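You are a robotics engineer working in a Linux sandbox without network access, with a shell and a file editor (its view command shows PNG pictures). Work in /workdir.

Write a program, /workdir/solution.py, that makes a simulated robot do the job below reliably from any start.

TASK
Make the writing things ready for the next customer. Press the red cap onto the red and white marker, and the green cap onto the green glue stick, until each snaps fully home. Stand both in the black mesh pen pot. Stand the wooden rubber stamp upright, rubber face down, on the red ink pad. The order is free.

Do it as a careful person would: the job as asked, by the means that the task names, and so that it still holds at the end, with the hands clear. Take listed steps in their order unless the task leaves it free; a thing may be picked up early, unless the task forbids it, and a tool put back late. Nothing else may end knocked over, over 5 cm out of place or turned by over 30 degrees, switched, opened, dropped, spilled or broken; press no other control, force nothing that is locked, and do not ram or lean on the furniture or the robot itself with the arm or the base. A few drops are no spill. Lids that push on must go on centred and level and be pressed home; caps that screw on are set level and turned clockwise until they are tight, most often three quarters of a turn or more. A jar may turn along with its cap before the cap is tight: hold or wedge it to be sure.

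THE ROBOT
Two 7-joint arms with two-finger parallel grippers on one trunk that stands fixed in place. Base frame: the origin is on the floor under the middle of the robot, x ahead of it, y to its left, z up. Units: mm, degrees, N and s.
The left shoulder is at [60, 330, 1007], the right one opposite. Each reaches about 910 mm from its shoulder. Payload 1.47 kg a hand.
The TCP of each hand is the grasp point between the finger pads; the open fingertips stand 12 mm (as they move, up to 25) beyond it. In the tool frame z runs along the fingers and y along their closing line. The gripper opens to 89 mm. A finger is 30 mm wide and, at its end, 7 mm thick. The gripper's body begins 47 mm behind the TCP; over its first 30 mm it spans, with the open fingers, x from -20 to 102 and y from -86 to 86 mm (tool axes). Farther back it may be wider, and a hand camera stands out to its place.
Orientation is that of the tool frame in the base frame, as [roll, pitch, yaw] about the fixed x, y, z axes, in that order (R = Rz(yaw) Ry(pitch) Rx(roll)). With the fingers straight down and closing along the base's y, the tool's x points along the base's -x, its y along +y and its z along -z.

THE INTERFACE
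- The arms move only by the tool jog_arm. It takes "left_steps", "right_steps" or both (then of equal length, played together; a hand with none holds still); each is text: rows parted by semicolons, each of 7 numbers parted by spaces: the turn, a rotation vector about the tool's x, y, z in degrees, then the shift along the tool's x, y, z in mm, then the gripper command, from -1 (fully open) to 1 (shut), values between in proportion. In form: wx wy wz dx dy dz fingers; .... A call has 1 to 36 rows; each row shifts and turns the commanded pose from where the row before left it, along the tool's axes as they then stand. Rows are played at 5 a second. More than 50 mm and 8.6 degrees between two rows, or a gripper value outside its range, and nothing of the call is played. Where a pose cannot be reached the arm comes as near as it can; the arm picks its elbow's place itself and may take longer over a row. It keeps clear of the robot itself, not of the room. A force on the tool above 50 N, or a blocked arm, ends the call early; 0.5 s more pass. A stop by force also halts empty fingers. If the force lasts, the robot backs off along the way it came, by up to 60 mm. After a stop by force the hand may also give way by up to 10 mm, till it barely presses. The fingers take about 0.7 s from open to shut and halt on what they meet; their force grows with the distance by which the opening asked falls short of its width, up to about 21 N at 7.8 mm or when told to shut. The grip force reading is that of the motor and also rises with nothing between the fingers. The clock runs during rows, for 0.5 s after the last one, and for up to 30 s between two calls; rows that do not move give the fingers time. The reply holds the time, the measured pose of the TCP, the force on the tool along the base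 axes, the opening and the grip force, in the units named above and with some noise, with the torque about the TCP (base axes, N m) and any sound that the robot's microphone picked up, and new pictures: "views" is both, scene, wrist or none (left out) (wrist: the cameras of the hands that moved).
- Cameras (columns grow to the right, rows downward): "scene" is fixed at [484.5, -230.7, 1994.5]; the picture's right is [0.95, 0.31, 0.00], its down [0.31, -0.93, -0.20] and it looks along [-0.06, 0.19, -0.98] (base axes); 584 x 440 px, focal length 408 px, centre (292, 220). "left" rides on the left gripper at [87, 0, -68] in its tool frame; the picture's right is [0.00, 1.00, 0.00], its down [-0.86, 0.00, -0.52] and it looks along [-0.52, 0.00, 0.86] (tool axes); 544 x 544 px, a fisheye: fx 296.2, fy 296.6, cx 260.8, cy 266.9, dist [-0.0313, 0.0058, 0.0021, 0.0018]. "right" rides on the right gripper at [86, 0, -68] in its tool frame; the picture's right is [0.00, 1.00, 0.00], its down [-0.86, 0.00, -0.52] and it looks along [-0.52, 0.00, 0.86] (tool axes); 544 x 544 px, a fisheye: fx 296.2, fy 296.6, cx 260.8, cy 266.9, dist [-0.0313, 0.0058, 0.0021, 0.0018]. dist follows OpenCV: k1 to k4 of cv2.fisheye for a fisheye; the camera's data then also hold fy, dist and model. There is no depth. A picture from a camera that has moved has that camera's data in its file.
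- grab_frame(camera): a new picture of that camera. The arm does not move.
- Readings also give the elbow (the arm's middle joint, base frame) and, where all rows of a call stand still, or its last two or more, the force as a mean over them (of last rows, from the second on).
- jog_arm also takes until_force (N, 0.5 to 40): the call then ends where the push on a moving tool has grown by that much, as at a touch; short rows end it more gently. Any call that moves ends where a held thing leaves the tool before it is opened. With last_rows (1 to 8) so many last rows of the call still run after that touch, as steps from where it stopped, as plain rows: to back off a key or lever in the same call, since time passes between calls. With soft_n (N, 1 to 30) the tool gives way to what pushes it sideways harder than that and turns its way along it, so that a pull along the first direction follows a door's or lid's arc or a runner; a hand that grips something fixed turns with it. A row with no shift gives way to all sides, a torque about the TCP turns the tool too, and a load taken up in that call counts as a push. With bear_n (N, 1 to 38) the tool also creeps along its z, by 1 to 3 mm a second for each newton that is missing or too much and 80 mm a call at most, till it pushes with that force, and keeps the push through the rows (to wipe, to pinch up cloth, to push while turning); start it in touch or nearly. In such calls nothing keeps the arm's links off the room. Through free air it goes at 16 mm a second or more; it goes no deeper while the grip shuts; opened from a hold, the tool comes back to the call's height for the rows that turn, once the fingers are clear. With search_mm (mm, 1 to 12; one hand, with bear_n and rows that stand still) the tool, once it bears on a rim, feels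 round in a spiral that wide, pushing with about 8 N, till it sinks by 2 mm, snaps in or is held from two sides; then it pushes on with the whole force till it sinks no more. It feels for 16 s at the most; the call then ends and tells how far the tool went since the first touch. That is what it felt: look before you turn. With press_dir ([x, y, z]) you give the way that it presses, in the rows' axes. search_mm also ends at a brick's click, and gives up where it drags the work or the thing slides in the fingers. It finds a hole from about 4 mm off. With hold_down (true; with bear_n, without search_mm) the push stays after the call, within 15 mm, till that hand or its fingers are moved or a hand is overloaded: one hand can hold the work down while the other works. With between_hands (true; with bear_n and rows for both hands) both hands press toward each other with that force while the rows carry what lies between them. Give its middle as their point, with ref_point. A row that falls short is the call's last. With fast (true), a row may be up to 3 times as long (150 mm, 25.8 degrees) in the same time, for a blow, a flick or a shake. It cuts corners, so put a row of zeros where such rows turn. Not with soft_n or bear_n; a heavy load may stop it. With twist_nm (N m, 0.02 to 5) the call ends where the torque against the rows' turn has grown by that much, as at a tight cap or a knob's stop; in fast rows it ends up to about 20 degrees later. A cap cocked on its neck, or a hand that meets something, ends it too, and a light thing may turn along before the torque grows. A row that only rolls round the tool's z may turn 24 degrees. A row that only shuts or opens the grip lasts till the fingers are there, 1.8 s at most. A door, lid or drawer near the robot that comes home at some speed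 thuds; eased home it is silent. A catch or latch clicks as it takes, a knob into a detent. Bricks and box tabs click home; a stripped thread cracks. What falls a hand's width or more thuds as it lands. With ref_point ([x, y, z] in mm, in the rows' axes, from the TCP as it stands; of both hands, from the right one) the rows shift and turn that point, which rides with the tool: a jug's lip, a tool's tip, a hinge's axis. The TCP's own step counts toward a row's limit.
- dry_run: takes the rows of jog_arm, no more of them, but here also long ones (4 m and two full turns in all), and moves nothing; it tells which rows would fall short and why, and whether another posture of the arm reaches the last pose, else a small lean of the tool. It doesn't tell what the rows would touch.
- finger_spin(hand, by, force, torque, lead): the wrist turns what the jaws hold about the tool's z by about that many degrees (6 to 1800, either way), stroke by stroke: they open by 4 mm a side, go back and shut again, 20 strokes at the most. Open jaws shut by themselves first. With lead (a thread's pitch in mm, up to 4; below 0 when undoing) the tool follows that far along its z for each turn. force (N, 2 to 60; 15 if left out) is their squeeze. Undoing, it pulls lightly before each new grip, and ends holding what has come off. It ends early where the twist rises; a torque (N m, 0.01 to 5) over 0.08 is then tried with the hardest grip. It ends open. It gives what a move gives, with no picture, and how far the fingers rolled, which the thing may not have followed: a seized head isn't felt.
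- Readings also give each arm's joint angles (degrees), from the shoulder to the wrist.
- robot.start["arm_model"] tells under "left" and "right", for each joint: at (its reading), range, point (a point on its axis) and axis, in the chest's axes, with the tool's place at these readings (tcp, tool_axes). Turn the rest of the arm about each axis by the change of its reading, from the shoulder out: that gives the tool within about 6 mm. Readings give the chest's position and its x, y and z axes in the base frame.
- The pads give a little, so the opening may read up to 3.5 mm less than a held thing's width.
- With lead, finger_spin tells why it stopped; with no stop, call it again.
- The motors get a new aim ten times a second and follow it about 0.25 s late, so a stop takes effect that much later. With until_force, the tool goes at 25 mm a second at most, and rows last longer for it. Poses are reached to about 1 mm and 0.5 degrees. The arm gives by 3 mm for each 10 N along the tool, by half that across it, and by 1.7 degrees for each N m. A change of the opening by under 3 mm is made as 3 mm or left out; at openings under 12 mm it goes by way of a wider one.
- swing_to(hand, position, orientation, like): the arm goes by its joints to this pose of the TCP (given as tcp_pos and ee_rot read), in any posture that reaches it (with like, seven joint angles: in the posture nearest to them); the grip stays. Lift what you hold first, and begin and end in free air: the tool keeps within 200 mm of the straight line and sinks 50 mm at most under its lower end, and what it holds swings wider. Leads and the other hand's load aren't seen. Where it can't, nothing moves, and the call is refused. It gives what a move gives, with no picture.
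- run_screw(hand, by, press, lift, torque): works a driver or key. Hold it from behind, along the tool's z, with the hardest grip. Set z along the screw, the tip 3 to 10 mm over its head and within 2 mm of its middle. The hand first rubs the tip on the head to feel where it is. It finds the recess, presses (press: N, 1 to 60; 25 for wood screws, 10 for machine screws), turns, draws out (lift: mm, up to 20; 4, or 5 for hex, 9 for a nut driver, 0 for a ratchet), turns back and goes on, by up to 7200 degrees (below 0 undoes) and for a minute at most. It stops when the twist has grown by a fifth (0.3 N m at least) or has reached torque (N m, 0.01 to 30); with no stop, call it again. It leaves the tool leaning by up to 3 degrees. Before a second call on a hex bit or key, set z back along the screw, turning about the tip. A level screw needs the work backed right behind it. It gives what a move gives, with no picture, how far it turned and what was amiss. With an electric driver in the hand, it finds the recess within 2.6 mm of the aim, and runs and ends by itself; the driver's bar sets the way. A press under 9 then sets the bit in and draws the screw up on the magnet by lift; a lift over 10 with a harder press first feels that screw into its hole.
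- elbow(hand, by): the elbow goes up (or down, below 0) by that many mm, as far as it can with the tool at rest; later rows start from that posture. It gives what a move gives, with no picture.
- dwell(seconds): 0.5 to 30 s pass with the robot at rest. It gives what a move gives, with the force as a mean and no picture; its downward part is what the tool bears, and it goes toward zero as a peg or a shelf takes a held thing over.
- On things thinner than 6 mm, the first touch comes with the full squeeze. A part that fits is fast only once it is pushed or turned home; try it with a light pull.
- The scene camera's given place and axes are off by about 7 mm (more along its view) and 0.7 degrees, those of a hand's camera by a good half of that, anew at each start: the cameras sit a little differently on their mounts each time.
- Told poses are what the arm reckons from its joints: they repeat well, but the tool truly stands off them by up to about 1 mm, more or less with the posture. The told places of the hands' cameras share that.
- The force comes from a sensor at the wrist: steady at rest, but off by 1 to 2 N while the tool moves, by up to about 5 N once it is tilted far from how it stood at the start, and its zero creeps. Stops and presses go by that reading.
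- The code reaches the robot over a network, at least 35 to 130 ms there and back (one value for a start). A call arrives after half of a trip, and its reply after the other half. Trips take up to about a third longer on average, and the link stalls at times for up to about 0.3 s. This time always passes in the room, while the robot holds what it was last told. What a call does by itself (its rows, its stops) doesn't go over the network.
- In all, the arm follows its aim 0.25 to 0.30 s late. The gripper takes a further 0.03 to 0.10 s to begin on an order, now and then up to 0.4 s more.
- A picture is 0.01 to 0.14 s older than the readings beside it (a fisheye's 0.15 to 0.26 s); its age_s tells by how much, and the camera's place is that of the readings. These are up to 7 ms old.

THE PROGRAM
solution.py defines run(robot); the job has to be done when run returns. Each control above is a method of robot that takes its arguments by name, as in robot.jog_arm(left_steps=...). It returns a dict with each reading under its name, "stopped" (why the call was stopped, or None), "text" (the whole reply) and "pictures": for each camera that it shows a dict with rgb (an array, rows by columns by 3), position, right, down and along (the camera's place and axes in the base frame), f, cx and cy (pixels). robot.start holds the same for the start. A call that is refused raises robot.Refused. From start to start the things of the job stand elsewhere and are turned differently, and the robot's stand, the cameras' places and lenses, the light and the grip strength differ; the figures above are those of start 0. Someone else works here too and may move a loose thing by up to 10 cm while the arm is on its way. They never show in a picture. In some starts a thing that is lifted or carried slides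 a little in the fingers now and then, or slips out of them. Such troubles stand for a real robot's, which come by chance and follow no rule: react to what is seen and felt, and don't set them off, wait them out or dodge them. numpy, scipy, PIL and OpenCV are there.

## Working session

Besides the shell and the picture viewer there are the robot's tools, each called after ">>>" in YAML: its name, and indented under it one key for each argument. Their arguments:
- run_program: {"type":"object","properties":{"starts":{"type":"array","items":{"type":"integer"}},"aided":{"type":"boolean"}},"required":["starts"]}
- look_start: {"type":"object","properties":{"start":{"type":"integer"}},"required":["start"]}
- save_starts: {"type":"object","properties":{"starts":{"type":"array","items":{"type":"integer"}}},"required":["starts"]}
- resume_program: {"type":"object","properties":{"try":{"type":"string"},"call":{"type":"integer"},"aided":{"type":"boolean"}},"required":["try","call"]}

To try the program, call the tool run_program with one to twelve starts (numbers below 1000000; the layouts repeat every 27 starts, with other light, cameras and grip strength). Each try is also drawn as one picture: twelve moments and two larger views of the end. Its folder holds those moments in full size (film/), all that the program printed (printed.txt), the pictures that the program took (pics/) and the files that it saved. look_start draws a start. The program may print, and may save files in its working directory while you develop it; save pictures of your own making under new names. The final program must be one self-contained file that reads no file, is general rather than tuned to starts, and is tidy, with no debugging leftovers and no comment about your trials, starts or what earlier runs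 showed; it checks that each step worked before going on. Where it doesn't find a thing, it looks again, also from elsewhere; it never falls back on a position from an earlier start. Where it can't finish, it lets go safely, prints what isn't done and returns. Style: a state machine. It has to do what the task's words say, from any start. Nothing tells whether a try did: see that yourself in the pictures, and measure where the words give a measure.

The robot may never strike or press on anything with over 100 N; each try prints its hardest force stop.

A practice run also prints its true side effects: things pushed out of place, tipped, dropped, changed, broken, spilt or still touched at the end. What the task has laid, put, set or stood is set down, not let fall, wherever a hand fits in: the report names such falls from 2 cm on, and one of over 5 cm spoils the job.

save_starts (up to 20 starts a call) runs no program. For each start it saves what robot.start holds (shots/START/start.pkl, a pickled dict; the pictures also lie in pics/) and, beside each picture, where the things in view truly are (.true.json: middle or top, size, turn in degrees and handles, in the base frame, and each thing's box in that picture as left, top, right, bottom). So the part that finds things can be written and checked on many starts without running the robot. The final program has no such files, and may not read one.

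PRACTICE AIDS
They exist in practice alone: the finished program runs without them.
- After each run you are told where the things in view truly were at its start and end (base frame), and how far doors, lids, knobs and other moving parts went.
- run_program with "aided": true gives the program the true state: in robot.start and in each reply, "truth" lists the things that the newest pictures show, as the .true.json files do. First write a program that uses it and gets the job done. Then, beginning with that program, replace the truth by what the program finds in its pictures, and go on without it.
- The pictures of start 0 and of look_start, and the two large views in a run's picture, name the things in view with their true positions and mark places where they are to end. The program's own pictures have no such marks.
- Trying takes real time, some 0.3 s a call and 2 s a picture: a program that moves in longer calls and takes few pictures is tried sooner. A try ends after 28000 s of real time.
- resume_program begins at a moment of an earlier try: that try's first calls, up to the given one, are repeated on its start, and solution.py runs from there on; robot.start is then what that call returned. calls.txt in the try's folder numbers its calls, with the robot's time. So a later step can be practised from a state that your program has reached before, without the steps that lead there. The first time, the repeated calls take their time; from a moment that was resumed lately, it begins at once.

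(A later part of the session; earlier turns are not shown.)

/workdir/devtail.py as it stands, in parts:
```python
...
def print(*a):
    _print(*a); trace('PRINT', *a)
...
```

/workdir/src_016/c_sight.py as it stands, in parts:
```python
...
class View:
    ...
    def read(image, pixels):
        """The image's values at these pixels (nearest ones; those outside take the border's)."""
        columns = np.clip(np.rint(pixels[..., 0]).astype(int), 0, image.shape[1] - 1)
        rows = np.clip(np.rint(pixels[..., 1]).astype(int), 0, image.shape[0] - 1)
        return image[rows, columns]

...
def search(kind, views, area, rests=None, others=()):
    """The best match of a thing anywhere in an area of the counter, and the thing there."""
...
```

>>> run_program:
  starts: [40,41,42,43,44,45,46,47,48,49,50,51]

```text
start 40: the program ran to its end; ended at 871 s after 517 calls; force stops 0; side effects: glue stick/cap on the floor; picture: runs/017_start40/film.png
truly, at the start (base frame, mm): marker middle [437.0, 150.0, 919.0], turned -90.0 degrees; pen pot middle [411.0, -36.0, 959.0], turned -97.0 degrees; glue stick middle [447.0, -293.0, 954.0], turned -94.0 degrees; rubber stamp middle [919.0, -211.0, 949.0], turned -44.0 degrees; ink pad middle [638.0, -9.0, 917.0], turned -171.0 degrees; glue stick cap middle [430.0, -200.0, 925.0], turned -90.0 degrees; marker cap middle [420.0, 250.0, 932.0], turned -90.0 degrees
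truly, at the end (base frame, mm): marker middle [422.0, -58.0, 978.0], turned -61.0 degrees; pen pot middle [411.0, -36.0, 959.0], turned -97.0 degrees; glue stick middle [447.0, -293.0, 954.0], turned -94.0 degrees; rubber stamp middle [638.0, -6.0, 963.0], turned 178.0 degrees; ink pad middle [638.0, -9.0, 917.0], turned -171.0 degrees; box lid middle [675.0, 460.0, 1005.0], turned -86.0 degrees; bell plunger middle [660.0, -360.0, 966.0], slid to -0.0 (shut 0.0, open 4.0); gift box middle [675.0, 460.0, 958.0], turned -86.0 degrees; desk bell middle [660.0, -360.0, 933.0], turned -90.0 degrees; gift card middle [640.0, 310.0, 910.0], turned -88.0 degrees; marker cap middle [422.0, -58.0, 1027.0], turned 135.0 degrees
truly, parts that move: bell plunger slides from 0 (shut) to 4 (open) mm: -0 at the start, -0 to -0 on the way, -0 at the end; candy scale tare button slides from 0 (shut) to 2 (open) mm: -0 at the start, -0 to -0 on the way, -0 at the end; toy car front wheels turns from 0 (shut) to 360 (open) degrees: -0 at the start, -0 to -0 on the way, -0 at the end; ink pad lid turns from 0 (shut) to 150 (open) degrees: 150 at the start, 150 to 150 on the way, 150 at the end; spray bottle trigger turns from 0 (shut) to 20 (open) degrees: -0 at the start, -0 to -0 on the way, -0 at the end; top right unit drawer slides from 0 (shut) to 475 (open) mm: 0 at the start, 0 to 0 on the way, 0 at the end; second right unit drawer slides from 0 (shut) to 475 (open) mm: 0 at the start, 0 to 0 on the way, 0 at the end; toy car rear wheels turns from 0 (shut) to 360 (open) degrees: -0 at the start, -0 to -0 on the way, -0 at the end
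Starting over from a fresh look: the held thing left the tool (practice).
Starting over from a fresh look: the stamp did not come to rest as expected.
Starting over from a fresh look: the right arm stopped: stopped in row 12 (right hand): the held thing left the tool; the commanded pose is now the measured one.
Starting over from a fresh look: the held thing left the tool (practice).
Not done: the green cap is not pressed home; the glue stick does not stand in the pot.

start 41: the program ran to its end; ended at 559 s after 353 calls; force stops 0; side effects: none; picture: runs/017_start41/film.png
truly, at the start (base frame, mm): marker middle [387.0, 150.0, 919.0], turned -90.0 degrees; pen pot middle [410.0, -72.0, 959.0], turned 66.0 degrees; glue stick middle [519.0, -334.0, 954.0], turned -28.0 degrees; rubber stamp middle [720.0, -168.0, 949.0], turned 37.0 degrees; ink pad middle [600.0, -21.0, 917.0], turned 26.0 degrees; marker cap middle [370.0, 250.0, 932.0], turned -90.0 degrees; glue stick cap middle [380.0, -200.0, 925.0], turned -90.0 degrees; ink pad lid middle [569.0, 44.0, 936.0], turned to 150.0 degrees (shut 0.0, open 150.0); scribbled gift card middle [595.0, 180.0, 910.0], turned -102.0 degrees; bell plunger middle [610.0, -360.0, 966.0], slid to -0.0 (shut 0.0, open 4.0); gift card middle [590.0, 310.0, 910.0], turned -88.0 degrees; receipt card middle [605.0, -160.0, 910.0], turned -94.0 degrees; wrapped gift middle [715.0, 130.0, 940.0], turned -98.0 degrees
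truly, at the end (base frame, mm): marker middle [393.0, -82.0, 977.0], turned -44.0 degrees; pen pot middle [410.0, -72.0, 959.0], turned 66.0 degrees; glue stick middle [416.0, -67.0, 958.0], turned 8.0 degrees; rubber stamp middle [602.0, -21.0, 963.0], turned 24.0 degrees; ink pad middle [600.0, -21.0, 917.0], turned 26.0 degrees; box lid middle [625.0, 460.0, 1005.0], turned -86.0 degrees; bell plunger middle [610.0, -360.0, 966.0], slid to -0.0 (shut 0.0, open 4.0); gift box middle [625.0, 460.0, 958.0], turned -86.0 degrees; desk bell middle [610.0, -360.0, 933.0], turned -90.0 degrees; gift card middle [590.0, 310.0, 910.0], turned -88.0 degrees; marker cap middle [393.0, -82.0, 1027.0], turned 141.0 degrees; glue stick cap middle [416.0, -67.0, 996.0], turned 167.0 degrees
truly, parts that move: ink pad lid turns from 0 (shut) to 150 (open) degrees: 150 at the start, 150 to 150 on the way, 150 at the end; bell plunger slides from 0 (shut) to 4 (open) mm: -0 at the start, -0 to -0 on the way, -0 at the end; candy scale tare button slides from 0 (shut) to 2 (open) mm: -0 at the start, -0 to -0 on the way, -0 at the end; toy car front wheels turns from 0 (shut) to 360 (open) degrees: -0 at the start, -0 to -0 on the way, -0 at the end; spray bottle trigger turns from 0 (shut) to 20 (open) degrees: -0 at the start, -0 to -0 on the way, -0 at the end; top right unit drawer slides from 0 (shut) to 475 (open) mm: 0 at the start, 0 to 0 on the way, 0 at the end
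Starting over from a fresh look: the held thing left the tool (practice).
The writing things are ready.

start 42: the program ran to its end; ended at 755 s after 430 calls; force stops 0; side effects: none; picture: runs/017_start42/film.png
truly, at the start (base frame, mm): marker middle [437.0, 100.0, 919.0], turned -90.0 degrees; pen pot middle [546.0, 12.0, 959.0], turned -47.0 degrees; glue stick middle [452.0, -343.0, 954.0], turned 144.0 degrees; rubber stamp middle [688.0, -28.0, 949.0], turned 178.0 degrees; ink pad middle [656.0, -117.0, 917.0], turned 166.0 degrees; marker cap middle [420.0, 200.0, 932.0], turned -90.0 degrees; glue stick cap middle [430.0, -250.0, 925.0], turned -90.0 degrees; scribbled gift card middle [645.0, 130.0, 910.0], turned -102.0 degrees; gift card middle [640.0, 260.0, 910.0], turned -88.0 degrees
truly, at the end (base frame, mm): marker middle [528.0, 4.0, 977.0], turned 80.0 degrees; pen pot middle [545.0, 13.0, 959.0], turned -47.0 degrees; glue stick middle [553.0, 18.0, 958.0], turned -179.0 degrees; rubber stamp middle [657.0, -117.0, 963.0], turned -18.0 degrees; ink pad middle [656.0, -117.0, 917.0], turned 166.0 degrees; box lid middle [675.0, 410.0, 1005.0], turned -86.0 degrees; bell plunger middle [660.0, -410.0, 966.0], slid to -0.0 (shut 0.0, open 4.0); gift box middle [675.0, 410.0, 958.0], turned -86.0 degrees; desk bell middle [660.0, -410.0, 933.0], turned -90.0 degrees; gift card middle [640.0, 260.0, 910.0], turned -88.0 degrees
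truly, parts that move: bell plunger slides from 0 (shut) to 4 (open) mm: -0 at the start, -0 to -0 on the way, -0 at the end; toy car front wheels turns from 0 (shut) to 360 (open) degrees: -0 at the start, -0 to -0 on the way, -0 at the end; candy scale tare button slides from 0 (shut) to 2 (open) mm: -0 at the start, -0 to -0 on the way, -0 at the end; ink pad lid turns from 0 (shut) to 150 (open) degrees: 150 at the start, 150 to 150 on the way, 150 at the end; top right unit drawer slides from 0 (shut) to 475 (open) mm: 0 at the start, 0 to 0 on the way, 0 at the end; toy car rear wheels turns from 0 (shut) to 360 (open) degrees: -0 at the start, -0 to -0 on the way, -0 at the end; second right unit drawer slides from 0 (shut) to 475 (open) mm: 0 at the start, 0 to 0 on the way, 0 at the end
Starting over from a fresh look: the held thing left the tool (practice).
Starting over from a fresh look: the left arm stopped: stopped in row 10 (left hand): the held thing left the tool; the commanded pose is now the measured one.
Starting over from a fresh look: the held thing left the tool (practice).
The writing things are ready.

start 43: the program ran to its end; ended at 563 s after 358 calls; force stops 0; side effects: none; picture: runs/017_start43/film.png
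truly, at the start (base frame, mm): marker middle [437.0, 100.0, 919.0], turned -90.0 degrees; pen pot middle [402.0, -85.0, 959.0], turned -33.0 degrees; glue stick middle [456.0, -399.0, 954.0], turned 150.0 degrees; rubber stamp middle [665.0, -64.0, 949.0], turned 84.0 degrees; ink pad middle [548.0, -181.0, 917.0], turned 88.0 degrees; glue stick cap middle [430.0, -250.0, 925.0], turned -90.0 degrees; ink pad lid middle [476.0, -179.0, 936.0], turned to 150.0 degrees (shut 0.0, open 150.0); marker cap middle [420.0, 200.0, 932.0], turned -90.0 degrees; scribbled gift card middle [645.0, 130.0, 910.0], turned -102.0 degrees; gift card middle [640.0, 260.0, 910.0], turned -88.0 degrees; wrapped gift middle [765.0, 80.0, 940.0], turned -98.0 degrees
truly, at the end (base frame, mm): marker middle [384.0, -95.0, 977.0], turned -157.0 degrees; pen pot middle [402.0, -85.0, 959.0], turned -33.0 degrees; glue stick middle [409.0, -80.0, 958.0], turned -165.0 degrees; rubber stamp middle [550.0, -181.0, 963.0], turned 78.0 degrees; ink pad middle [548.0, -181.0, 917.0], turned 88.0 degrees; box lid middle [675.0, 410.0, 1005.0], turned -86.0 degrees; bell plunger middle [660.0, -410.0, 966.0], slid to -0.0 (shut 0.0, open 4.0); marker cap middle [384.0, -95.0, 1027.0], turned 145.0 degrees; gift box middle [675.0, 410.0, 958.0], turned -86.0 degrees; ink pad lid middle [476.0, -179.0, 936.0], turned to 150.0 degrees (shut 0.0, open 150.0); desk bell middle [660.0, -410.0, 933.0], turned -90.0 degrees; glue stick cap middle [409.0, -80.0, 996.0], turned 54.0 degrees; gift card middle [640.0, 260.0, 910.0], turned -88.0 degrees
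truly, parts that move: ink pad lid turns from 0 (shut) to 150 (open) degrees: 150 at the start, 150 to 150 on the way, 150 at the end; bell plunger slides from 0 (shut) to 4 (open) mm: -0 at the start, -0 to -0 on the way, -0 at the end; toy car front wheels turns from 0 (shut) to 360 (open) degrees: -0 at the start, -0 to -0 on the way, -0 at the end; candy scale tare button slides from 0 (shut) to 2 (open) mm: -0 at the start, -0 to -0 on the way, -0 at the end; toy car rear wheels turns from 0 (shut) to 360 (open) degrees: -0 at the start, -0 to -0 on the way, -0 at the end; top right unit drawer slides from 0 (shut) to 475 (open) mm: 0 at the start, 0 to 0 on the way, 0 at the end
Starting over from a fresh look: the held thing left the tool (practice).
The writing things are ready.

start 44: the program ran to its end; ended at 722 s after 460 calls; force stops 0; side effects: none; picture: runs/017_start44/film.png
truly, at the start (base frame, mm): marker middle [437.0, 150.0, 919.0], turned -90.0 degrees; pen pot middle [524.0, 49.0, 959.0], turned -17.0 degrees; glue stick middle [351.0, -88.0, 954.0], turned 179.0 degrees; rubber stamp middle [630.0, -264.0, 949.0], turned -92.0 degrees; ink pad middle [531.0, -138.0, 917.0], turned -86.0 degrees; marker cap middle [420.0, 250.0, 932.0], turned -90.0 degrees; glue stick cap middle [430.0, -200.0, 925.0], turned -90.0 degrees; scribbled gift card middle [645.0, 180.0, 910.0], turned -102.0 degrees; gift card middle [640.0, 310.0, 910.0], turned -88.0 degrees
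truly, at the end (base frame, mm): marker middle [506.0, 59.0, 977.0], turned -139.0 degrees; pen pot middle [524.0, 49.0, 959.0], turned -17.0 degrees; glue stick middle [531.0, 44.0, 958.0], turned -160.0 degrees; rubber stamp middle [531.0, -138.0, 963.0], turned -76.0 degrees; ink pad middle [531.0, -138.0, 917.0], turned -86.0 degrees; box lid middle [675.0, 460.0, 1005.0], turned -86.0 degrees; bell plunger middle [660.0, -360.0, 966.0], slid to -0.0 (shut 0.0, open 4.0); gift box middle [675.0, 460.0, 958.0], turned -86.0 degrees; desk bell middle [660.0, -360.0, 933.0], turned -90.0 degrees; gift card middle [640.0, 310.0, 910.0], turned -88.0 degrees; marker cap middle [506.0, 59.0, 1027.0], turned 27.0 degrees
truly, parts that move: bell plunger slides from 0 (shut) to 4 (open) mm: -0 at the start, -0 to -0 on the way, -0 at the end; candy scale tare button slides from 0 (shut) to 2 (open) mm: -0 at the start, -0 to -0 on the way, -0 at the end; toy car front wheels turns from 0 (shut) to 360 (open) degrees: -0 at the start, -0 to -0 on the way, -0 at the end; ink pad lid turns from 0 (shut) to 150 (open) degrees: 150 at the start, 150 to 150 on the way, 150 at the end; top right unit drawer slides from 0 (shut) to 475 (open) mm: 0 at the start, 0 to 0 on the way, 0 at the end
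Starting over from a fresh look: the green cap seems to have been moved.
Starting over from a fresh look: the held thing left the tool (practice).
Starting over from a fresh look: the held thing left the tool (practice).
The writing things are ready.

start 45: the program ran to its end; ended at 576 s after 331 calls; force stops 0; side effects: stamp tipped; stamp was dropped, not set down; picture: runs/017_start45/film.png
truly, at the start (base frame, mm): marker middle [437.0, 200.0, 919.0], turned -90.0 degrees; pen pot middle [400.0, -6.0, 959.0], turned -154.0 degrees; glue stick middle [552.0, -246.0, 954.0], turned -70.0 degrees; rubber stamp middle [883.0, -168.0, 949.0], turned -39.0 degrees; ink pad middle [765.0, -17.0, 917.0], turned -103.0 degrees; glue stick cap middle [430.0, -150.0, 925.0], turned -90.0 degrees; marker cap middle [420.0, 300.0, 932.0], turned -90.0 degrees; scribbled gift card middle [645.0, 230.0, 910.0], turned -102.0 degrees
truly, at the end (base frame, mm): marker middle [390.0, -25.0, 977.0], turned -99.0 degrees; pen pot middle [400.0, -6.0, 959.0], turned -154.0 degrees; glue stick middle [405.0, 1.0, 958.0], turned -22.0 degrees; rubber stamp middle [833.0, -149.0, 926.0], turned -132.0 degrees; ink pad middle [765.0, -17.0, 917.0], turned -103.0 degrees; box lid middle [675.0, 510.0, 1005.0], turned -86.0 degrees; bell plunger middle [660.0, -310.0, 966.0], slid to -0.0 (shut 0.0, open 4.0); gift box middle [675.0, 510.0, 958.0], turned -86.0 degrees; gift card middle [640.0, 360.0, 910.0], turned -88.0 degrees; desk bell middle [660.0, -310.0, 933.0], turned -90.0 degrees
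truly, parts that move: bell plunger slides from 0 (shut) to 4 (open) mm: -0 at the start, -0 to -0 on the way, -0 at the end; candy scale tare button slides from 0 (shut) to 2 (open) mm: -0 at the start, -0 to -0 on the way, -0 at the end; ink pad lid turns from 0 (shut) to 150 (open) degrees: 150 at the start, 150 to 150 on the way, 150 at the end; spray bottle trigger turns from 0 (shut) to 20 (open) degrees: -0 at the start, -0 to -0 on the way, -0 at the end; top right unit drawer slides from 0 (shut) to 475 (open) mm: 0 at the start, 0 to 0 on the way, 0 at the end; toy car front wheels turns from 0 (shut) to 360 (open) degrees: -0 at the start, -0 to -0 on the way, -0 at the end
Starting over from a fresh look: the held thing left the tool (practice).
Not done: the stamp does not stand on the ink pad.

start 46: the program ran to its end; ended at 1004 s after 564 calls; force stops 0; side effects: stamp tipped; stamp was dropped, not set down; picture: runs/017_start46/film.png
truly, at the start (base frame, mm): marker middle [487.0, 150.0, 919.0], turned -90.0 degrees; pen pot middle [579.0, 34.0, 959.0], turned 68.0 degrees; glue stick middle [419.0, -107.0, 954.0], turned 0.0 degrees; rubber stamp middle [806.0, -286.0, 949.0], turned 179.0 degrees; ink pad middle [782.0, -24.0, 917.0], turned -92.0 degrees; marker cap middle [470.0, 250.0, 932.0], turned -90.0 degrees; glue stick cap middle [480.0, -200.0, 925.0], turned -90.0 degrees
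truly, at the end (base frame, mm): marker middle [599.0, 47.0, 977.0], turned -19.0 degrees; pen pot middle [579.0, 34.0, 959.0], turned 68.0 degrees; glue stick middle [574.0, 31.0, 958.0], turned 3.0 degrees; rubber stamp middle [809.0, -295.0, 926.0], turned -178.0 degrees; ink pad middle [782.0, -24.0, 917.0], turned -92.0 degrees; box lid middle [725.0, 460.0, 1005.0], turned -86.0 degrees; bell plunger middle [710.0, -360.0, 966.0], slid to -0.0 (shut 0.0, open 4.0); gift box middle [725.0, 460.0, 958.0], turned -86.0 degrees
truly, parts that move: bell plunger slides from 0 (shut) to 4 (open) mm: -0 at the start, -0 to -0 on the way, -0 at the end; candy scale tare button slides from 0 (shut) to 2 (open) mm: -0 at the start, -0 to -0 on the way, -0 at the end; toy car front wheels turns from 0 (shut) to 360 (open) degrees: -0 at the start, -0 to -0 on the way, -0 at the end; ink pad lid turns from 0 (shut) to 150 (open) degrees: 150 at the start, 150 to 150 on the way, 150 at the end; top right unit drawer slides from 0 (shut) to 475 (open) mm: 0 at the start, 0 to 0 on the way, 0 at the end; spray bottle trigger turns from 0 (shut) to 20 (open) degrees: -0 at the start, -0 to -0 on the way, -0 at the end; second right unit drawer slides from 0 (shut) to 475 (open) mm: 0 at the start, 0 to 0 on the way, 0 at the end
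Starting over from a fresh look: the held thing left the tool (practice).
Starting over from a fresh look: the marker seems to have been moved.
Starting over from a fresh look: the held thing left the tool (practice).
Starting over from a fresh look: the left arm stopped: stopped in row 8 (left hand): the held thing left the tool; the commanded pose is now the measured one.
Starting over from a fresh look: the red cap has shifted in the fingers.
Not done: the stamp does not stand on the ink pad.

start 47: the program ran to its end; ended at 804 s after 482 calls; force stops 0; side effects: marker/cap was dropped, not set down; glue stick/cap was dropped, not set down; picture: runs/017_start47/film.png
truly, at the start (base frame, mm): marker middle [437.0, 150.0, 919.0], turned -90.0 degrees; pen pot middle [406.0, 62.0, 959.0], turned -146.0 degrees; glue stick middle [519.0, 58.0, 954.0], turned 35.0 degrees; rubber stamp middle [789.0, -244.0, 949.0], turned -42.0 degrees; ink pad middle [672.0, -70.0, 917.0], turned 7.0 degrees; marker cap middle [420.0, 250.0, 932.0], turned -90.0 degrees; glue stick cap middle [430.0, -200.0, 925.0], turned -90.0 degrees; scribbled gift card middle [645.0, 180.0, 910.0], turned -102.0 degrees
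truly, at the end (base frame, mm): marker middle [388.0, 72.0, 977.0], turned 91.0 degrees; pen pot middle [406.0, 61.0, 959.0], turned -146.0 degrees; glue stick middle [413.0, 57.0, 958.0], turned 127.0 degrees; rubber stamp middle [672.0, -69.0, 963.0], turned 5.0 degrees; ink pad middle [672.0, -70.0, 917.0], turned 7.0 degrees; box lid middle [675.0, 460.0, 1005.0], turned -86.0 degrees; bell plunger middle [660.0, -360.0, 966.0], slid to -0.0 (shut 0.0, open 4.0); gift box middle [675.0, 460.0, 958.0], turned -86.0 degrees; desk bell middle [660.0, -360.0, 933.0], turned -90.0 degrees; marker cap middle [388.0, 72.0, 1027.0], turned -115.0 degrees; gift card middle [640.0, 310.0, 910.0], turned -88.0 degrees
truly, parts that move: bell plunger slides from 0 (shut) to 4 (open) mm: -0 at the start, -0 to -0 on the way, -0 at the end; ink pad lid turns from 0 (shut) to 150 (open) degrees: 150 at the start, 150 to 150 on the way, 150 at the end; candy scale tare button slides from 0 (shut) to 2 (open) mm: -0 at the start, -0 to -0 on the way, -0 at the end; toy car front wheels turns from 0 (shut) to 360 (open) degrees: -0 at the start, -0 to -0 on the way, -0 at the end; top right unit drawer slides from 0 (shut) to 475 (open) mm: 0 at the start, 0 to 0 on the way, 0 at the end; spray bottle trigger turns from 0 (shut) to 20 (open) degrees: -0 at the start, -0 to -0 on the way, -0 at the end
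Starting over from a fresh look: the held thing left the tool (practice).
Starting over from a fresh look: the right arm fell short.
Starting over from a fresh look: the held thing left the tool (practice).
The writing things are ready.

start 48: the program ran to its end; ended at 709 s after 468 calls; force stops 0; side effects: none; picture: runs/017_start48/film.png
truly, at the start (base frame, mm): marker middle [437.0, 150.0, 919.0], turned -90.0 degrees; pen pot middle [388.0, -47.0, 959.0], turned -49.0 degrees; glue stick middle [495.0, -287.0, 954.0], turned 30.0 degrees; rubber stamp middle [678.0, -32.0, 949.0], turned 156.0 degrees; ink pad middle [616.0, 66.0, 917.0], turned 97.0 degrees; marker cap middle [420.0, 250.0, 932.0], turned -90.0 degrees; ink pad lid middle [544.0, 57.0, 936.0], turned to 150.0 degrees (shut 0.0, open 150.0); glue stick cap middle [430.0, -200.0, 925.0], turned -90.0 degrees
truly, at the end (base frame, mm): marker middle [378.0, -67.0, 977.0], turned -167.0 degrees; pen pot middle [388.0, -47.0, 959.0], turned -49.0 degrees; glue stick middle [393.0, -39.0, 958.0], turned 35.0 degrees; rubber stamp middle [616.0, 64.0, 963.0], turned 102.0 degrees; ink pad middle [616.0, 66.0, 917.0], turned 97.0 degrees; box lid middle [675.0, 460.0, 1005.0], turned -86.0 degrees; bell plunger middle [660.0, -360.0, 966.0], slid to -0.0 (shut 0.0, open 4.0); gift box middle [675.0, 460.0, 958.0], turned -86.0 degrees; desk bell middle [660.0, -360.0, 933.0], turned -90.0 degrees; marker cap middle [378.0, -67.0, 1027.0], turned -106.0 degrees; gift card middle [640.0, 310.0, 910.0], turned -88.0 degrees
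truly, parts that move: ink pad lid turns from 0 (shut) to 150 (open) degrees: 150 at the start, 150 to 150 on the way, 150 at the end; bell plunger slides from 0 (shut) to 4 (open) mm: -0 at the start, -0 to -0 on the way, -0 at the end; candy scale tare button slides from 0 (shut) to 2 (open) mm: -0 at the start, -0 to -0 on the way, -0 at the end; toy car front wheels turns from 0 (shut) to 360 (open) degrees: -0 at the start, -0 to -0 on the way, -0 at the end; top right unit drawer slides from 0 (shut) to 475 (open) mm: 0 at the start, 0 to 0 on the way, 0 at the end
Starting over from a fresh look: the held thing left the tool (practice).
Starting over from a fresh look: the right arm stopped: stopped in row 7 (right hand): the held thing left the tool; the commanded pose is now the measured one.
Starting over from a fresh look: the capped glue stick has shifted in the fingers.
The writing things are ready.

start 49: the program ran to its end; ended at 561 s after 349 calls; force stops 0; side effects: none; picture: runs/017_start49/film.png
truly, at the start (base frame, mm): marker middle [487.0, 150.0, 919.0], turned -90.0 degrees; pen pot middle [579.0, 69.0, 959.0], turned 67.0 degrees; glue stick middle [578.0, -301.0, 954.0], turned -121.0 degrees; rubber stamp middle [614.0, -214.0, 949.0], turned -55.0 degrees; ink pad middle [689.0, -54.0, 917.0], turned 9.0 degrees; glue stick cap middle [480.0, -200.0, 925.0], turned -90.0 degrees; marker cap middle [470.0, 250.0, 932.0], turned -90.0 degrees
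truly, at the end (base frame, mm): marker middle [560.0, 69.0, 977.0], turned 102.0 degrees; pen pot middle [581.0, 69.0, 959.0], turned 65.0 degrees; glue stick middle [590.0, 73.0, 958.0], turned -88.0 degrees; rubber stamp middle [689.0, -54.0, 963.0], turned 2.0 degrees; ink pad middle [689.0, -54.0, 917.0], turned 9.0 degrees; box lid middle [725.0, 460.0, 1005.0], turned -86.0 degrees; bell plunger middle [710.0, -360.0, 966.0], slid to -0.0 (shut 0.0, open 4.0); gift box middle [725.0, 460.0, 958.0], turned -86.0 degrees
truly, parts that move: bell plunger slides from 0 (shut) to 4 (open) mm: -0 at the start, -0 to -0 on the way, -0 at the end; ink pad lid turns from 0 (shut) to 150 (open) degrees: 150 at the start, 150 to 150 on the way, 150 at the end; candy scale tare button slides from 0 (shut) to 2 (open) mm: -0 at the start, -0 to -0 on the way, -0 at the end; top right unit drawer slides from 0 (shut) to 475 (open) mm: 0 at the start, 0 to 0 on the way, 0 at the end; toy car front wheels turns from 0 (shut) to 360 (open) degrees: -0 at the start, -0 to -0 on the way, -0 at the end
Starting over from a fresh look: the held thing left the tool (practice).
Starting over from a fresh look: the held thing left the tool (practice).
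The writing things are ready.

start 50: the program ran to its end; ended at 616 s after 378 calls; force stops 0; side effects: none; picture: runs/017_start50/film.png
truly, at the start (base frame, mm): marker middle [437.0, 150.0, 919.0], turned -90.0 degrees; pen pot middle [466.0, 48.0, 959.0], turned -99.0 degrees; glue stick middle [535.0, -271.0, 954.0], turned -180.0 degrees; rubber stamp middle [793.0, -259.0, 949.0], turned -110.0 degrees; ink pad middle [773.0, -133.0, 917.0], turned 73.0 degrees; marker cap middle [420.0, 250.0, 932.0], turned -90.0 degrees; scribbled gift card middle [645.0, 180.0, 910.0], turned -102.0 degrees; glue stick cap middle [430.0, -200.0, 925.0], turned -90.0 degrees; gift card middle [640.0, 310.0, 910.0], turned -88.0 degrees
truly, at the end (base frame, mm): marker middle [454.0, 25.0, 977.0], turned 166.0 degrees; pen pot middle [466.0, 48.0, 959.0], turned -99.0 degrees; glue stick middle [471.0, 55.0, 958.0], turned -128.0 degrees; rubber stamp middle [774.0, -135.0, 963.0], turned -101.0 degrees; ink pad middle [773.0, -133.0, 917.0], turned 73.0 degrees; box lid middle [675.0, 460.0, 1005.0], turned -86.0 degrees; bell plunger middle [660.0, -360.0, 966.0], slid to -0.0 (shut 0.0, open 4.0); gift box middle [675.0, 460.0, 958.0], turned -86.0 degrees; desk bell middle [660.0, -360.0, 933.0], turned -90.0 degrees; gift card middle [640.0, 310.0, 910.0], turned -88.0 degrees
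truly, parts that move: bell plunger slides from 0 (shut) to 4 (open) mm: -0 at the start, -0 to -0 on the way, -0 at the end; candy scale tare button slides from 0 (shut) to 2 (open) mm: -0 at the start, -0 to -0 on the way, -0 at the end; toy car front wheels turns from 0 (shut) to 360 (open) degrees: -0 at the start, -0 to -0 on the way, -0 at the end; ink pad lid turns from 0 (shut) to 150 (open) degrees: 150 at the start, 150 to 150 on the way, 150 at the end; top right unit drawer slides from 0 (shut) to 475 (open) mm: 0 at the start, 0 to 0 on the way, 0 at the end
Starting over from a fresh look: the held thing left the tool (practice).
Starting over from a fresh look: the held thing left the tool (practice).
The writing things are ready.

start 51: the program ran to its end; ended at 780 s after 462 calls; force stops 0; side effects: none; picture: runs/017_start51/film.png
truly, at the start (base frame, mm): marker middle [387.0, 100.0, 919.0], turned -90.0 degrees; pen pot middle [347.0, 22.0, 959.0], turned 121.0 degrees; glue stick middle [305.0, -79.0, 954.0], turned 89.0 degrees; rubber stamp middle [884.0, -211.0, 949.0], turned -5.0 degrees; ink pad middle [505.0, -157.0, 917.0], turned -131.0 degrees; glue stick cap middle [380.0, -250.0, 925.0], turned -90.0 degrees; ink pad lid middle [560.0, -204.0, 936.0], turned to 150.0 degrees (shut 0.0, open 150.0); marker cap middle [370.0, 200.0, 932.0], turned -90.0 degrees; receipt card middle [605.0, -210.0, 910.0], turned -94.0 degrees
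truly, at the end (base frame, mm): marker middle [331.0, 29.0, 977.0], turned -103.0 degrees; pen pot middle [347.0, 20.0, 959.0], turned 117.0 degrees; glue stick middle [353.0, 16.0, 958.0], turned 113.0 degrees; rubber stamp middle [506.0, -159.0, 963.0], turned -122.0 degrees; ink pad middle [506.0, -160.0, 917.0], turned -132.0 degrees; box lid middle [625.0, 410.0, 1005.0], turned -86.0 degrees; bell plunger middle [610.0, -410.0, 966.0], slid to -0.0 (shut 0.0, open 4.0); gift box middle [625.0, 410.0, 958.0], turned -86.0 degrees; desk bell middle [610.0, -410.0, 933.0], turned -90.0 degrees; ink pad lid middle [560.0, -208.0, 936.0], turned to 149.0 degrees (shut 0.0, open 150.0); gift card middle [590.0, 260.0, 910.0], turned -88.0 degrees
truly, parts that move: ink pad lid turns from 0 (shut) to 150 (open) degrees: 150 at the start, 149 to 150 on the way, 149 at the end; toy car front wheels turns from 0 (shut) to 360 (open) degrees: -0 at the start, -0 to -0 on the way, -0 at the end; candy scale tare button slides from 0 (shut) to 2 (open) mm: -0 at the start, -0 to -0 on the way, -0 at the end; bell plunger slides from 0 (shut) to 4 (open) mm: -0 at the start, -0 to -0 on the way, -0 at the end; spray bottle trigger turns from 0 (shut) to 20 (open) degrees: -0 at the start, -0 to -0 on the way, -0 at the end; toy car rear wheels turns from 0 (shut) to 360 (open) degrees: -0 at the start, -0 to -0 on the way, -0 at the end
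Starting over from a fresh look: the held thing left the tool (practice).
Starting over from a fresh look: the held thing left the tool (practice).
The writing things are ready.
```

```bash
cd /workdir; cat > brief.py <<'EOF'
import sys,re
for name in sys.argv[1:]:
    L=open(f'runs/{name}/out.txt').read().split('\n'); print('=====',name); last=None; pic=-1
    for i,l in enumerate(L):
        if l.startswith('   pic'): pic=int(l.split()[1])
        if l.startswith('   plan'): print(f'[{pic}]',l[8:170])
        elif 'CHAOS' in l or l.startswith('PRINT'): print(f'[{pic}]',l[:170]); 
        elif l.startswith('   found'):
            m=re.search(r'found (\S+) <(.*?) mid=\[(.*?)\] lean=(\d+) dir=(\S+)>',l)
            if not m: print('    ',l); continue
            import numpy as np
            p=np.array(m.group(3).split(),float); k=m.group(2); last=last or {}
            if pic>8 and (k not in last or np.linalg.norm(last[k]-p)>5 or float(m.group(1))<0.6): print(f'    [{pic}] found',m.group(1),k,p.round(),m.group(4),m.group(5))
            last[k]=p
EOF
python3 brief.py 017_start40 017_start45 017_start46 017_start47
```

```text
===== 017_start40
[7] cost=32 right stamp->ink pad upend=False leeway=8 w=31 take=([ 909.1 -212.3  977.4] az=8 tilt=58) put=([633.6 -17.  991.4] az=59 tilt=58) 1
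[10]    CHAOS drop <stamp mid=[ 880.2 -182.7 1017.4] lean=0 dir=143>
[10] PRINT Starting over from a fresh look: the held thing left the tool (practice).
    [18] found 0.55 stamp [ 873. -136.  931.] 108 31
[18] cost=137 right stamp->None upend=False leeway=8 w=29 take=([ 844.1 -153.1  953.8] az=31 tilt=40) put=([ 567.  -257.   955.2] az=102 tilt=40) 1
[24] PRINT Starting over from a fresh look: the stamp did not come to rest as expected.
    [32] found 0.58 stamp [ 874. -135.  931.] 108 31
[32] cost=139 right stamp->None upend=False leeway=8 w=29 take=([ 845.8 -153.   953.8] az=31 tilt=40) put=([ 574.9 -265.7  955.2] az=-116 tilt=40) 1
[38] cost=25 right stamp->None upend=True leeway=8 w=31 take=([ 548.7 -319.   936.2] az=64 tilt=60) put=([ 559.2 -284.1  973.4] az=94 tilt=-48) 1
[43] cost=16 right stamp->ink pad upend=False leeway=8 w=31 take=([ 555.1 -298.1  982. ] az=4 tilt=24) put=([639.3 -13.3 996. ] az=89 tilt=24) 1
[48] cost=5 right green cap->glue stick upend=False leeway=8 w=25 take=([ 430.6 -199.5  944. ] az=34 tilt=0) put=([ 447.3 -293.  1021.5] az=-85 tilt=0) 1
[51] PRINT Starting over from a fresh look: the right arm stopped: stopped in row 12 (right hand): the held thing left the tool; the commanded pose is now the measured one.
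    [59] found 0.77 stamp [639.  -6. 963.] 0 -1
    [59] found 0.42 green cap [ 916. -364.  922.] 90 169
[59] cost=11 left marker->None upend=True leeway=8 w=18 take=([431.9 150.4 939.4] az=0 tilt=45) put=([426.6 118.6 978.6] az=-59 tilt=-45) 1
[62]    CHAOS drop <marker mid=[415.9 138.4 999.8] lean=18 dir=133>
[62] PRINT Starting over from a fresh look: the held thing left the tool (practice).
    [70] found 0.57 ink pad [638.  -3. 917.] 0 -171
    [70] found 0.82 marker [375. 185. 919.] 90 131
    [70] found 0.39 green cap [ 958. -340.  922.] 90 169
[70] cost=51 right marker->None upend=True leeway=8 w=18 take=([371.9 189.2 939.4] az=-49 tilt=45) put=([399.8 148.4 978.6] az=143 tilt=-45) 1
[75] cost=4 left red cap->marker upend=False leeway=8 w=18 take=([420.9 250.3 952. ] az=-12 tilt=0) put=([ 419.1  135.2 1053.5] az=-118 tilt=0) 1
[79] cost=-4 left capped marker->pen pot upend=False leeway=8 w=18 take=([ 416.5  136.8 1038.7] az=-28 tilt=12) put=([ 421.7  -52.3 1042.7] az=-62 tilt=12) 1
    [92] found 0.70 ink pad [639.  -9. 917.] 0 -171
    [92] found 0.97 capped marker [422. -58. 982.] 0 -5
    [92] found 0.45 green cap [ 917. -362.  922.] 90 -9
    [100] found 0.41 green cap [ 914. -364.  922.] 90 -10
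    [108] found 0.43 green cap [ 961. -366.  922.] 90 -103
[108] PRINT Not done: the green cap is not pressed home; the glue stick does not stand in the pot.
===== 017_start45
[7] cost=35 right stamp->ink pad upend=False leeway=8 w=31 take=([ 874.4 -169.4  979. ] az=11 tilt=48) put=([757.2 -13.8 993. ] az=-21 tilt=48) 1
[10]    CHAOS drop <stamp mid=[ 811.4  -75.3 1017.6] lean=0 dir=121>
[10] PRINT Starting over from a fresh look: the held thing left the tool (practice).
    [18] found 0.63 stamp [ 834. -149.  925.] 88 -42
[18] cost=4 right green cap->glue stick upend=False leeway=8 w=25 take=([ 430.5 -149.9  944. ] az=26 tilt=0) put=([ 551.5 -245.4 1021.5] az=-80 tilt=0) 1
[22] cost=15 right capped glue stick->pen pot upend=False leeway=8 w=25 take=([ 552.  -245.3 1011. ] az=10 tilt=0) put=([ 404.6    0.1 1015. ] az=59 tilt=0) 1
[27] cost=16 right marker->None upend=True leeway=8 w=18 take=([431.7 199.8 939.4] az=-0 tilt=45) put=([419.8 186.3 978.6] az=174 tilt=-45) 1
[32] cost=4 left red cap->marker upend=False leeway=8 w=18 take=([420.3 300.2 952. ] az=-5 tilt=0) put=([ 443.5  184.1 1053.5] az=-111 tilt=0) 1
[36] cost=7 left capped marker->pen pot upend=False leeway=8 w=18 take=([ 441.4  183.6 1039. ] az=-21 tilt=0) put=([ 390.6  -25.3 1043. ] az=-122 tilt=0) 1
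    [49] found 0.96 capped marker [390. -26. 982.] 0 6
    [49] found 0.88 capped glue stick [406.   0. 962.] 0 -0
[65] PRINT Not done: the stamp does not stand on the ink pad.
===== 017_start46
[7] cost=36 right stamp->ink pad upend=False leeway=8 w=31 take=([ 796.8 -286.   979. ] az=3 tilt=48) put=([778.8 -32.3 993. ] az=68 tilt=48) 1
[10]    CHAOS drop <stamp mid=[ 801.8 -237.8 1016. ] lean=0 dir=11>
[10] PRINT Starting over from a fresh look: the held thing left the tool (practice).
    [18] found 0.64 stamp [ 809. -295.  925.] 88 -88
[18] cost=4 right green cap->glue stick upend=False leeway=8 w=25 take=([ 480.1 -199.4  944. ] az=17 tilt=0) put=([ 419.3 -106.6 1021.5] az=-58 tilt=0) 1
[22] cost=19 left capped glue stick->pen pot upend=False leeway=8 w=25 take=([ 417.  -105.  1010.7] az=-51 tilt=12) put=([ 582.5   31.7 1014.7] az=-30 tilt=12) 1
[26] PRINT Starting over from a fresh look: the marker seems to have been moved.
    [34] found 0.95 capped glue stick [ 420. -107.  958.] 0 9
[34] cost=21 right capped glue stick->pen pot upend=False leeway=8 w=25 take=([ 417.7 -108.  1010.7] az=32 tilt=12) put=([ 570.8   29.5 1014.7] az=35 tilt=12) 1
[39] cost=12 left marker->None upend=True leeway=8 w=18 take=([481.4 150.6 939.4] az=0 tilt=45) put=([465.5 115.7 978.6] az=-86 tilt=-45) 1
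[42]    CHAOS drop <marker mid=[469.7 141.2 989.9] lean=58 dir=149>
[42] PRINT Starting over from a fresh look: the held thing left the tool (practice).
    [50] found 0.90 marker [441. 158. 919.] 90 149
    [50] found 0.95 capped glue stick [574.  31. 962.] 0 -3
[50] cost=19 right marker->None upend=True leeway=8 w=18 take=([436.3 160.3 939.4] az=-31 tilt=45) put=([444.  139.9 978.6] az=169 tilt=-45) 1
[55] cost=4 left red cap->marker upend=False leeway=8 w=18 take=([469.6 250.4 952. ] az=-11 tilt=0) put=([ 461.5  136.5 1053.5] az=-116 tilt=0) 1
[58] PRINT Starting over from a fresh look: the left arm stopped: stopped in row 8 (left hand): the held thing left the tool; the commanded pose is now the measured one.
    [66] found 0.90 red cap [460. 273. 919.] 90 -65
    [66] found 0.93 marker [462. 137. 974.] 0 -2
[66] cost=9 left red cap->None upend=True leeway=8 w=18 take=([455.2 283.8 939.4] az=-65 tilt=45) put=([484.2 277.5 944.6] az=-7 tilt=-45) 1
[70] PRINT Starting over from a fresh look: the red cap has shifted in the fingers.
[78] cost=11 left red cap->None upend=True leeway=8 w=18 take=([454.7 286.6 936.7] az=-65 tilt=60) put=([481.6 277.8 947.3] az=-7 tilt=-30) 1
[83] cost=10 left red cap->marker upend=False leeway=8 w=18 take=([460.4 280.9 951.7] az=-7 tilt=12) put=([ 459.9  137.7 1053.2] az=-26 tilt=12) 1
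[87] cost=21 right capped marker->pen pot upend=False leeway=8 w=18 take=([ 458.5  132.8 1038. ] az=49 tilt=24) put=([ 594.    42.5 1042. ] az=35 tilt=24) 1
    [100] found 0.95 capped marker [599.  47. 982.] 0 -3
[116] PRINT Not done: the stamp does not stand on the ink pad.
===== 017_start47
[7] cost=14 right stamp->ink pad upend=False leeway=8 w=31 take=([ 782.1 -244.4  982. ] az=7 tilt=24) put=([668.4 -74.5 996. ] az=53 tilt=24) 1
[12] cost=4 right green cap->glue stick upend=False leeway=8 w=25 take=([ 429.1 -200.2  944. ] az=19 tilt=0) put=([ 518.2   56.6 1021.5] az=-50 tilt=0) 1
[16] cost=15 right capped glue stick->pen pot upend=False leeway=8 w=25 take=([ 519.2   56.4 1011. ] az=40 tilt=0) put=([ 411.5   64.8 1015. ] az=33 tilt=0) 1
[19]    CHAOS drop <capped glue stick mid=[ 491.8   54.9 1078.5] lean=0 dir=20>
[19] PRINT Starting over from a fresh look: the held thing left the tool (practice).
    [27] found 0.81 stamp [671. -70. 963.] 0 5
    [27] found 0.83 capped glue stick [534.  88. 922.] 90 38
[27] cost=22 left capped glue stick->None upend=False leeway=8 w=25 take=([533.4  87.2 935.8] az=38 tilt=0) put=([512.3 -31.6 935.8] az=-129 tilt=0) 1
[32] cost=12 right capped glue stick->None upend=True leeway=8 w=25 take=([512.3 -40.5 936.7] az=51 tilt=60) put=([524.4 -62.8 965.2] az=-29 tilt=-30) 1
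[37] cost=16 left capped glue stick->pen pot upend=False leeway=8 w=25 take=([ 511.9  -55.4 1011. ] az=-40 tilt=0) put=([ 411.6   57.9 1015. ] az=-38 tilt=0) 1
[42] cost=52 left marker->None upend=False leeway=8 w=18 take=([442.6 149.3 939.8] az=-180 tilt=40) put=([510.5 190.8 939.8] az=-78 tilt=40) 1
[47] cost=14 right marker->None upend=True leeway=8 w=18 take=([513.4 178.1 939.4] az=102 tilt=45) put=([492.  188.  978.6] az=169 tilt=-45) 2
[50] PRINT Starting over from a fresh look: the right arm fell short.
    [58] found 0.77 marker [512. 184. 919.] 90 -79
    [58] found 0.88 capped glue stick [412.  56. 962.] 0 5
[58] cost=14 left marker->None upend=True leeway=8 w=18 take=([512.8 179.2 939.4] az=101 tilt=45) put=([516.3 164.1 978.6] az=-78 tilt=-45) 1
[63] cost=4 left red cap->marker upend=False leeway=8 w=18 take=([419.5 249.4 952. ] az=-13 tilt=0) put=([ 511.7  184.3 1053.5] az=-108 tilt=0) 1
[66]    CHAOS drop <red cap mid=[ 427.4  245.2 1082.2] lean=0 dir=-7>
[66] PRINT Starting over from a fresh look: the held thing left the tool (practice).
    [74] found 0.83 red cap [428. 243. 932.] 0 -3
    [74] found 0.96 marker [511. 184. 974.] 0 2
[74] cost=10 left red cap->marker upend=False leeway=8 w=18 take=([425.7 243.8 951.7] az=-13 tilt=12) put=([ 508.8  184.4 1053.2] az=-18 tilt=12) 1
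[78] cost=2 left capped marker->pen pot upend=False leeway=8 w=18 take=([ 510.9  184.3 1039. ] az=-18 tilt=0) put=([ 386.4   71.7 1043. ] az=-38 tilt=0) 1
    [91] found 0.94 capped marker [387.  72. 982.] 0 -4
[91] PRINT The writing things are ready.
```

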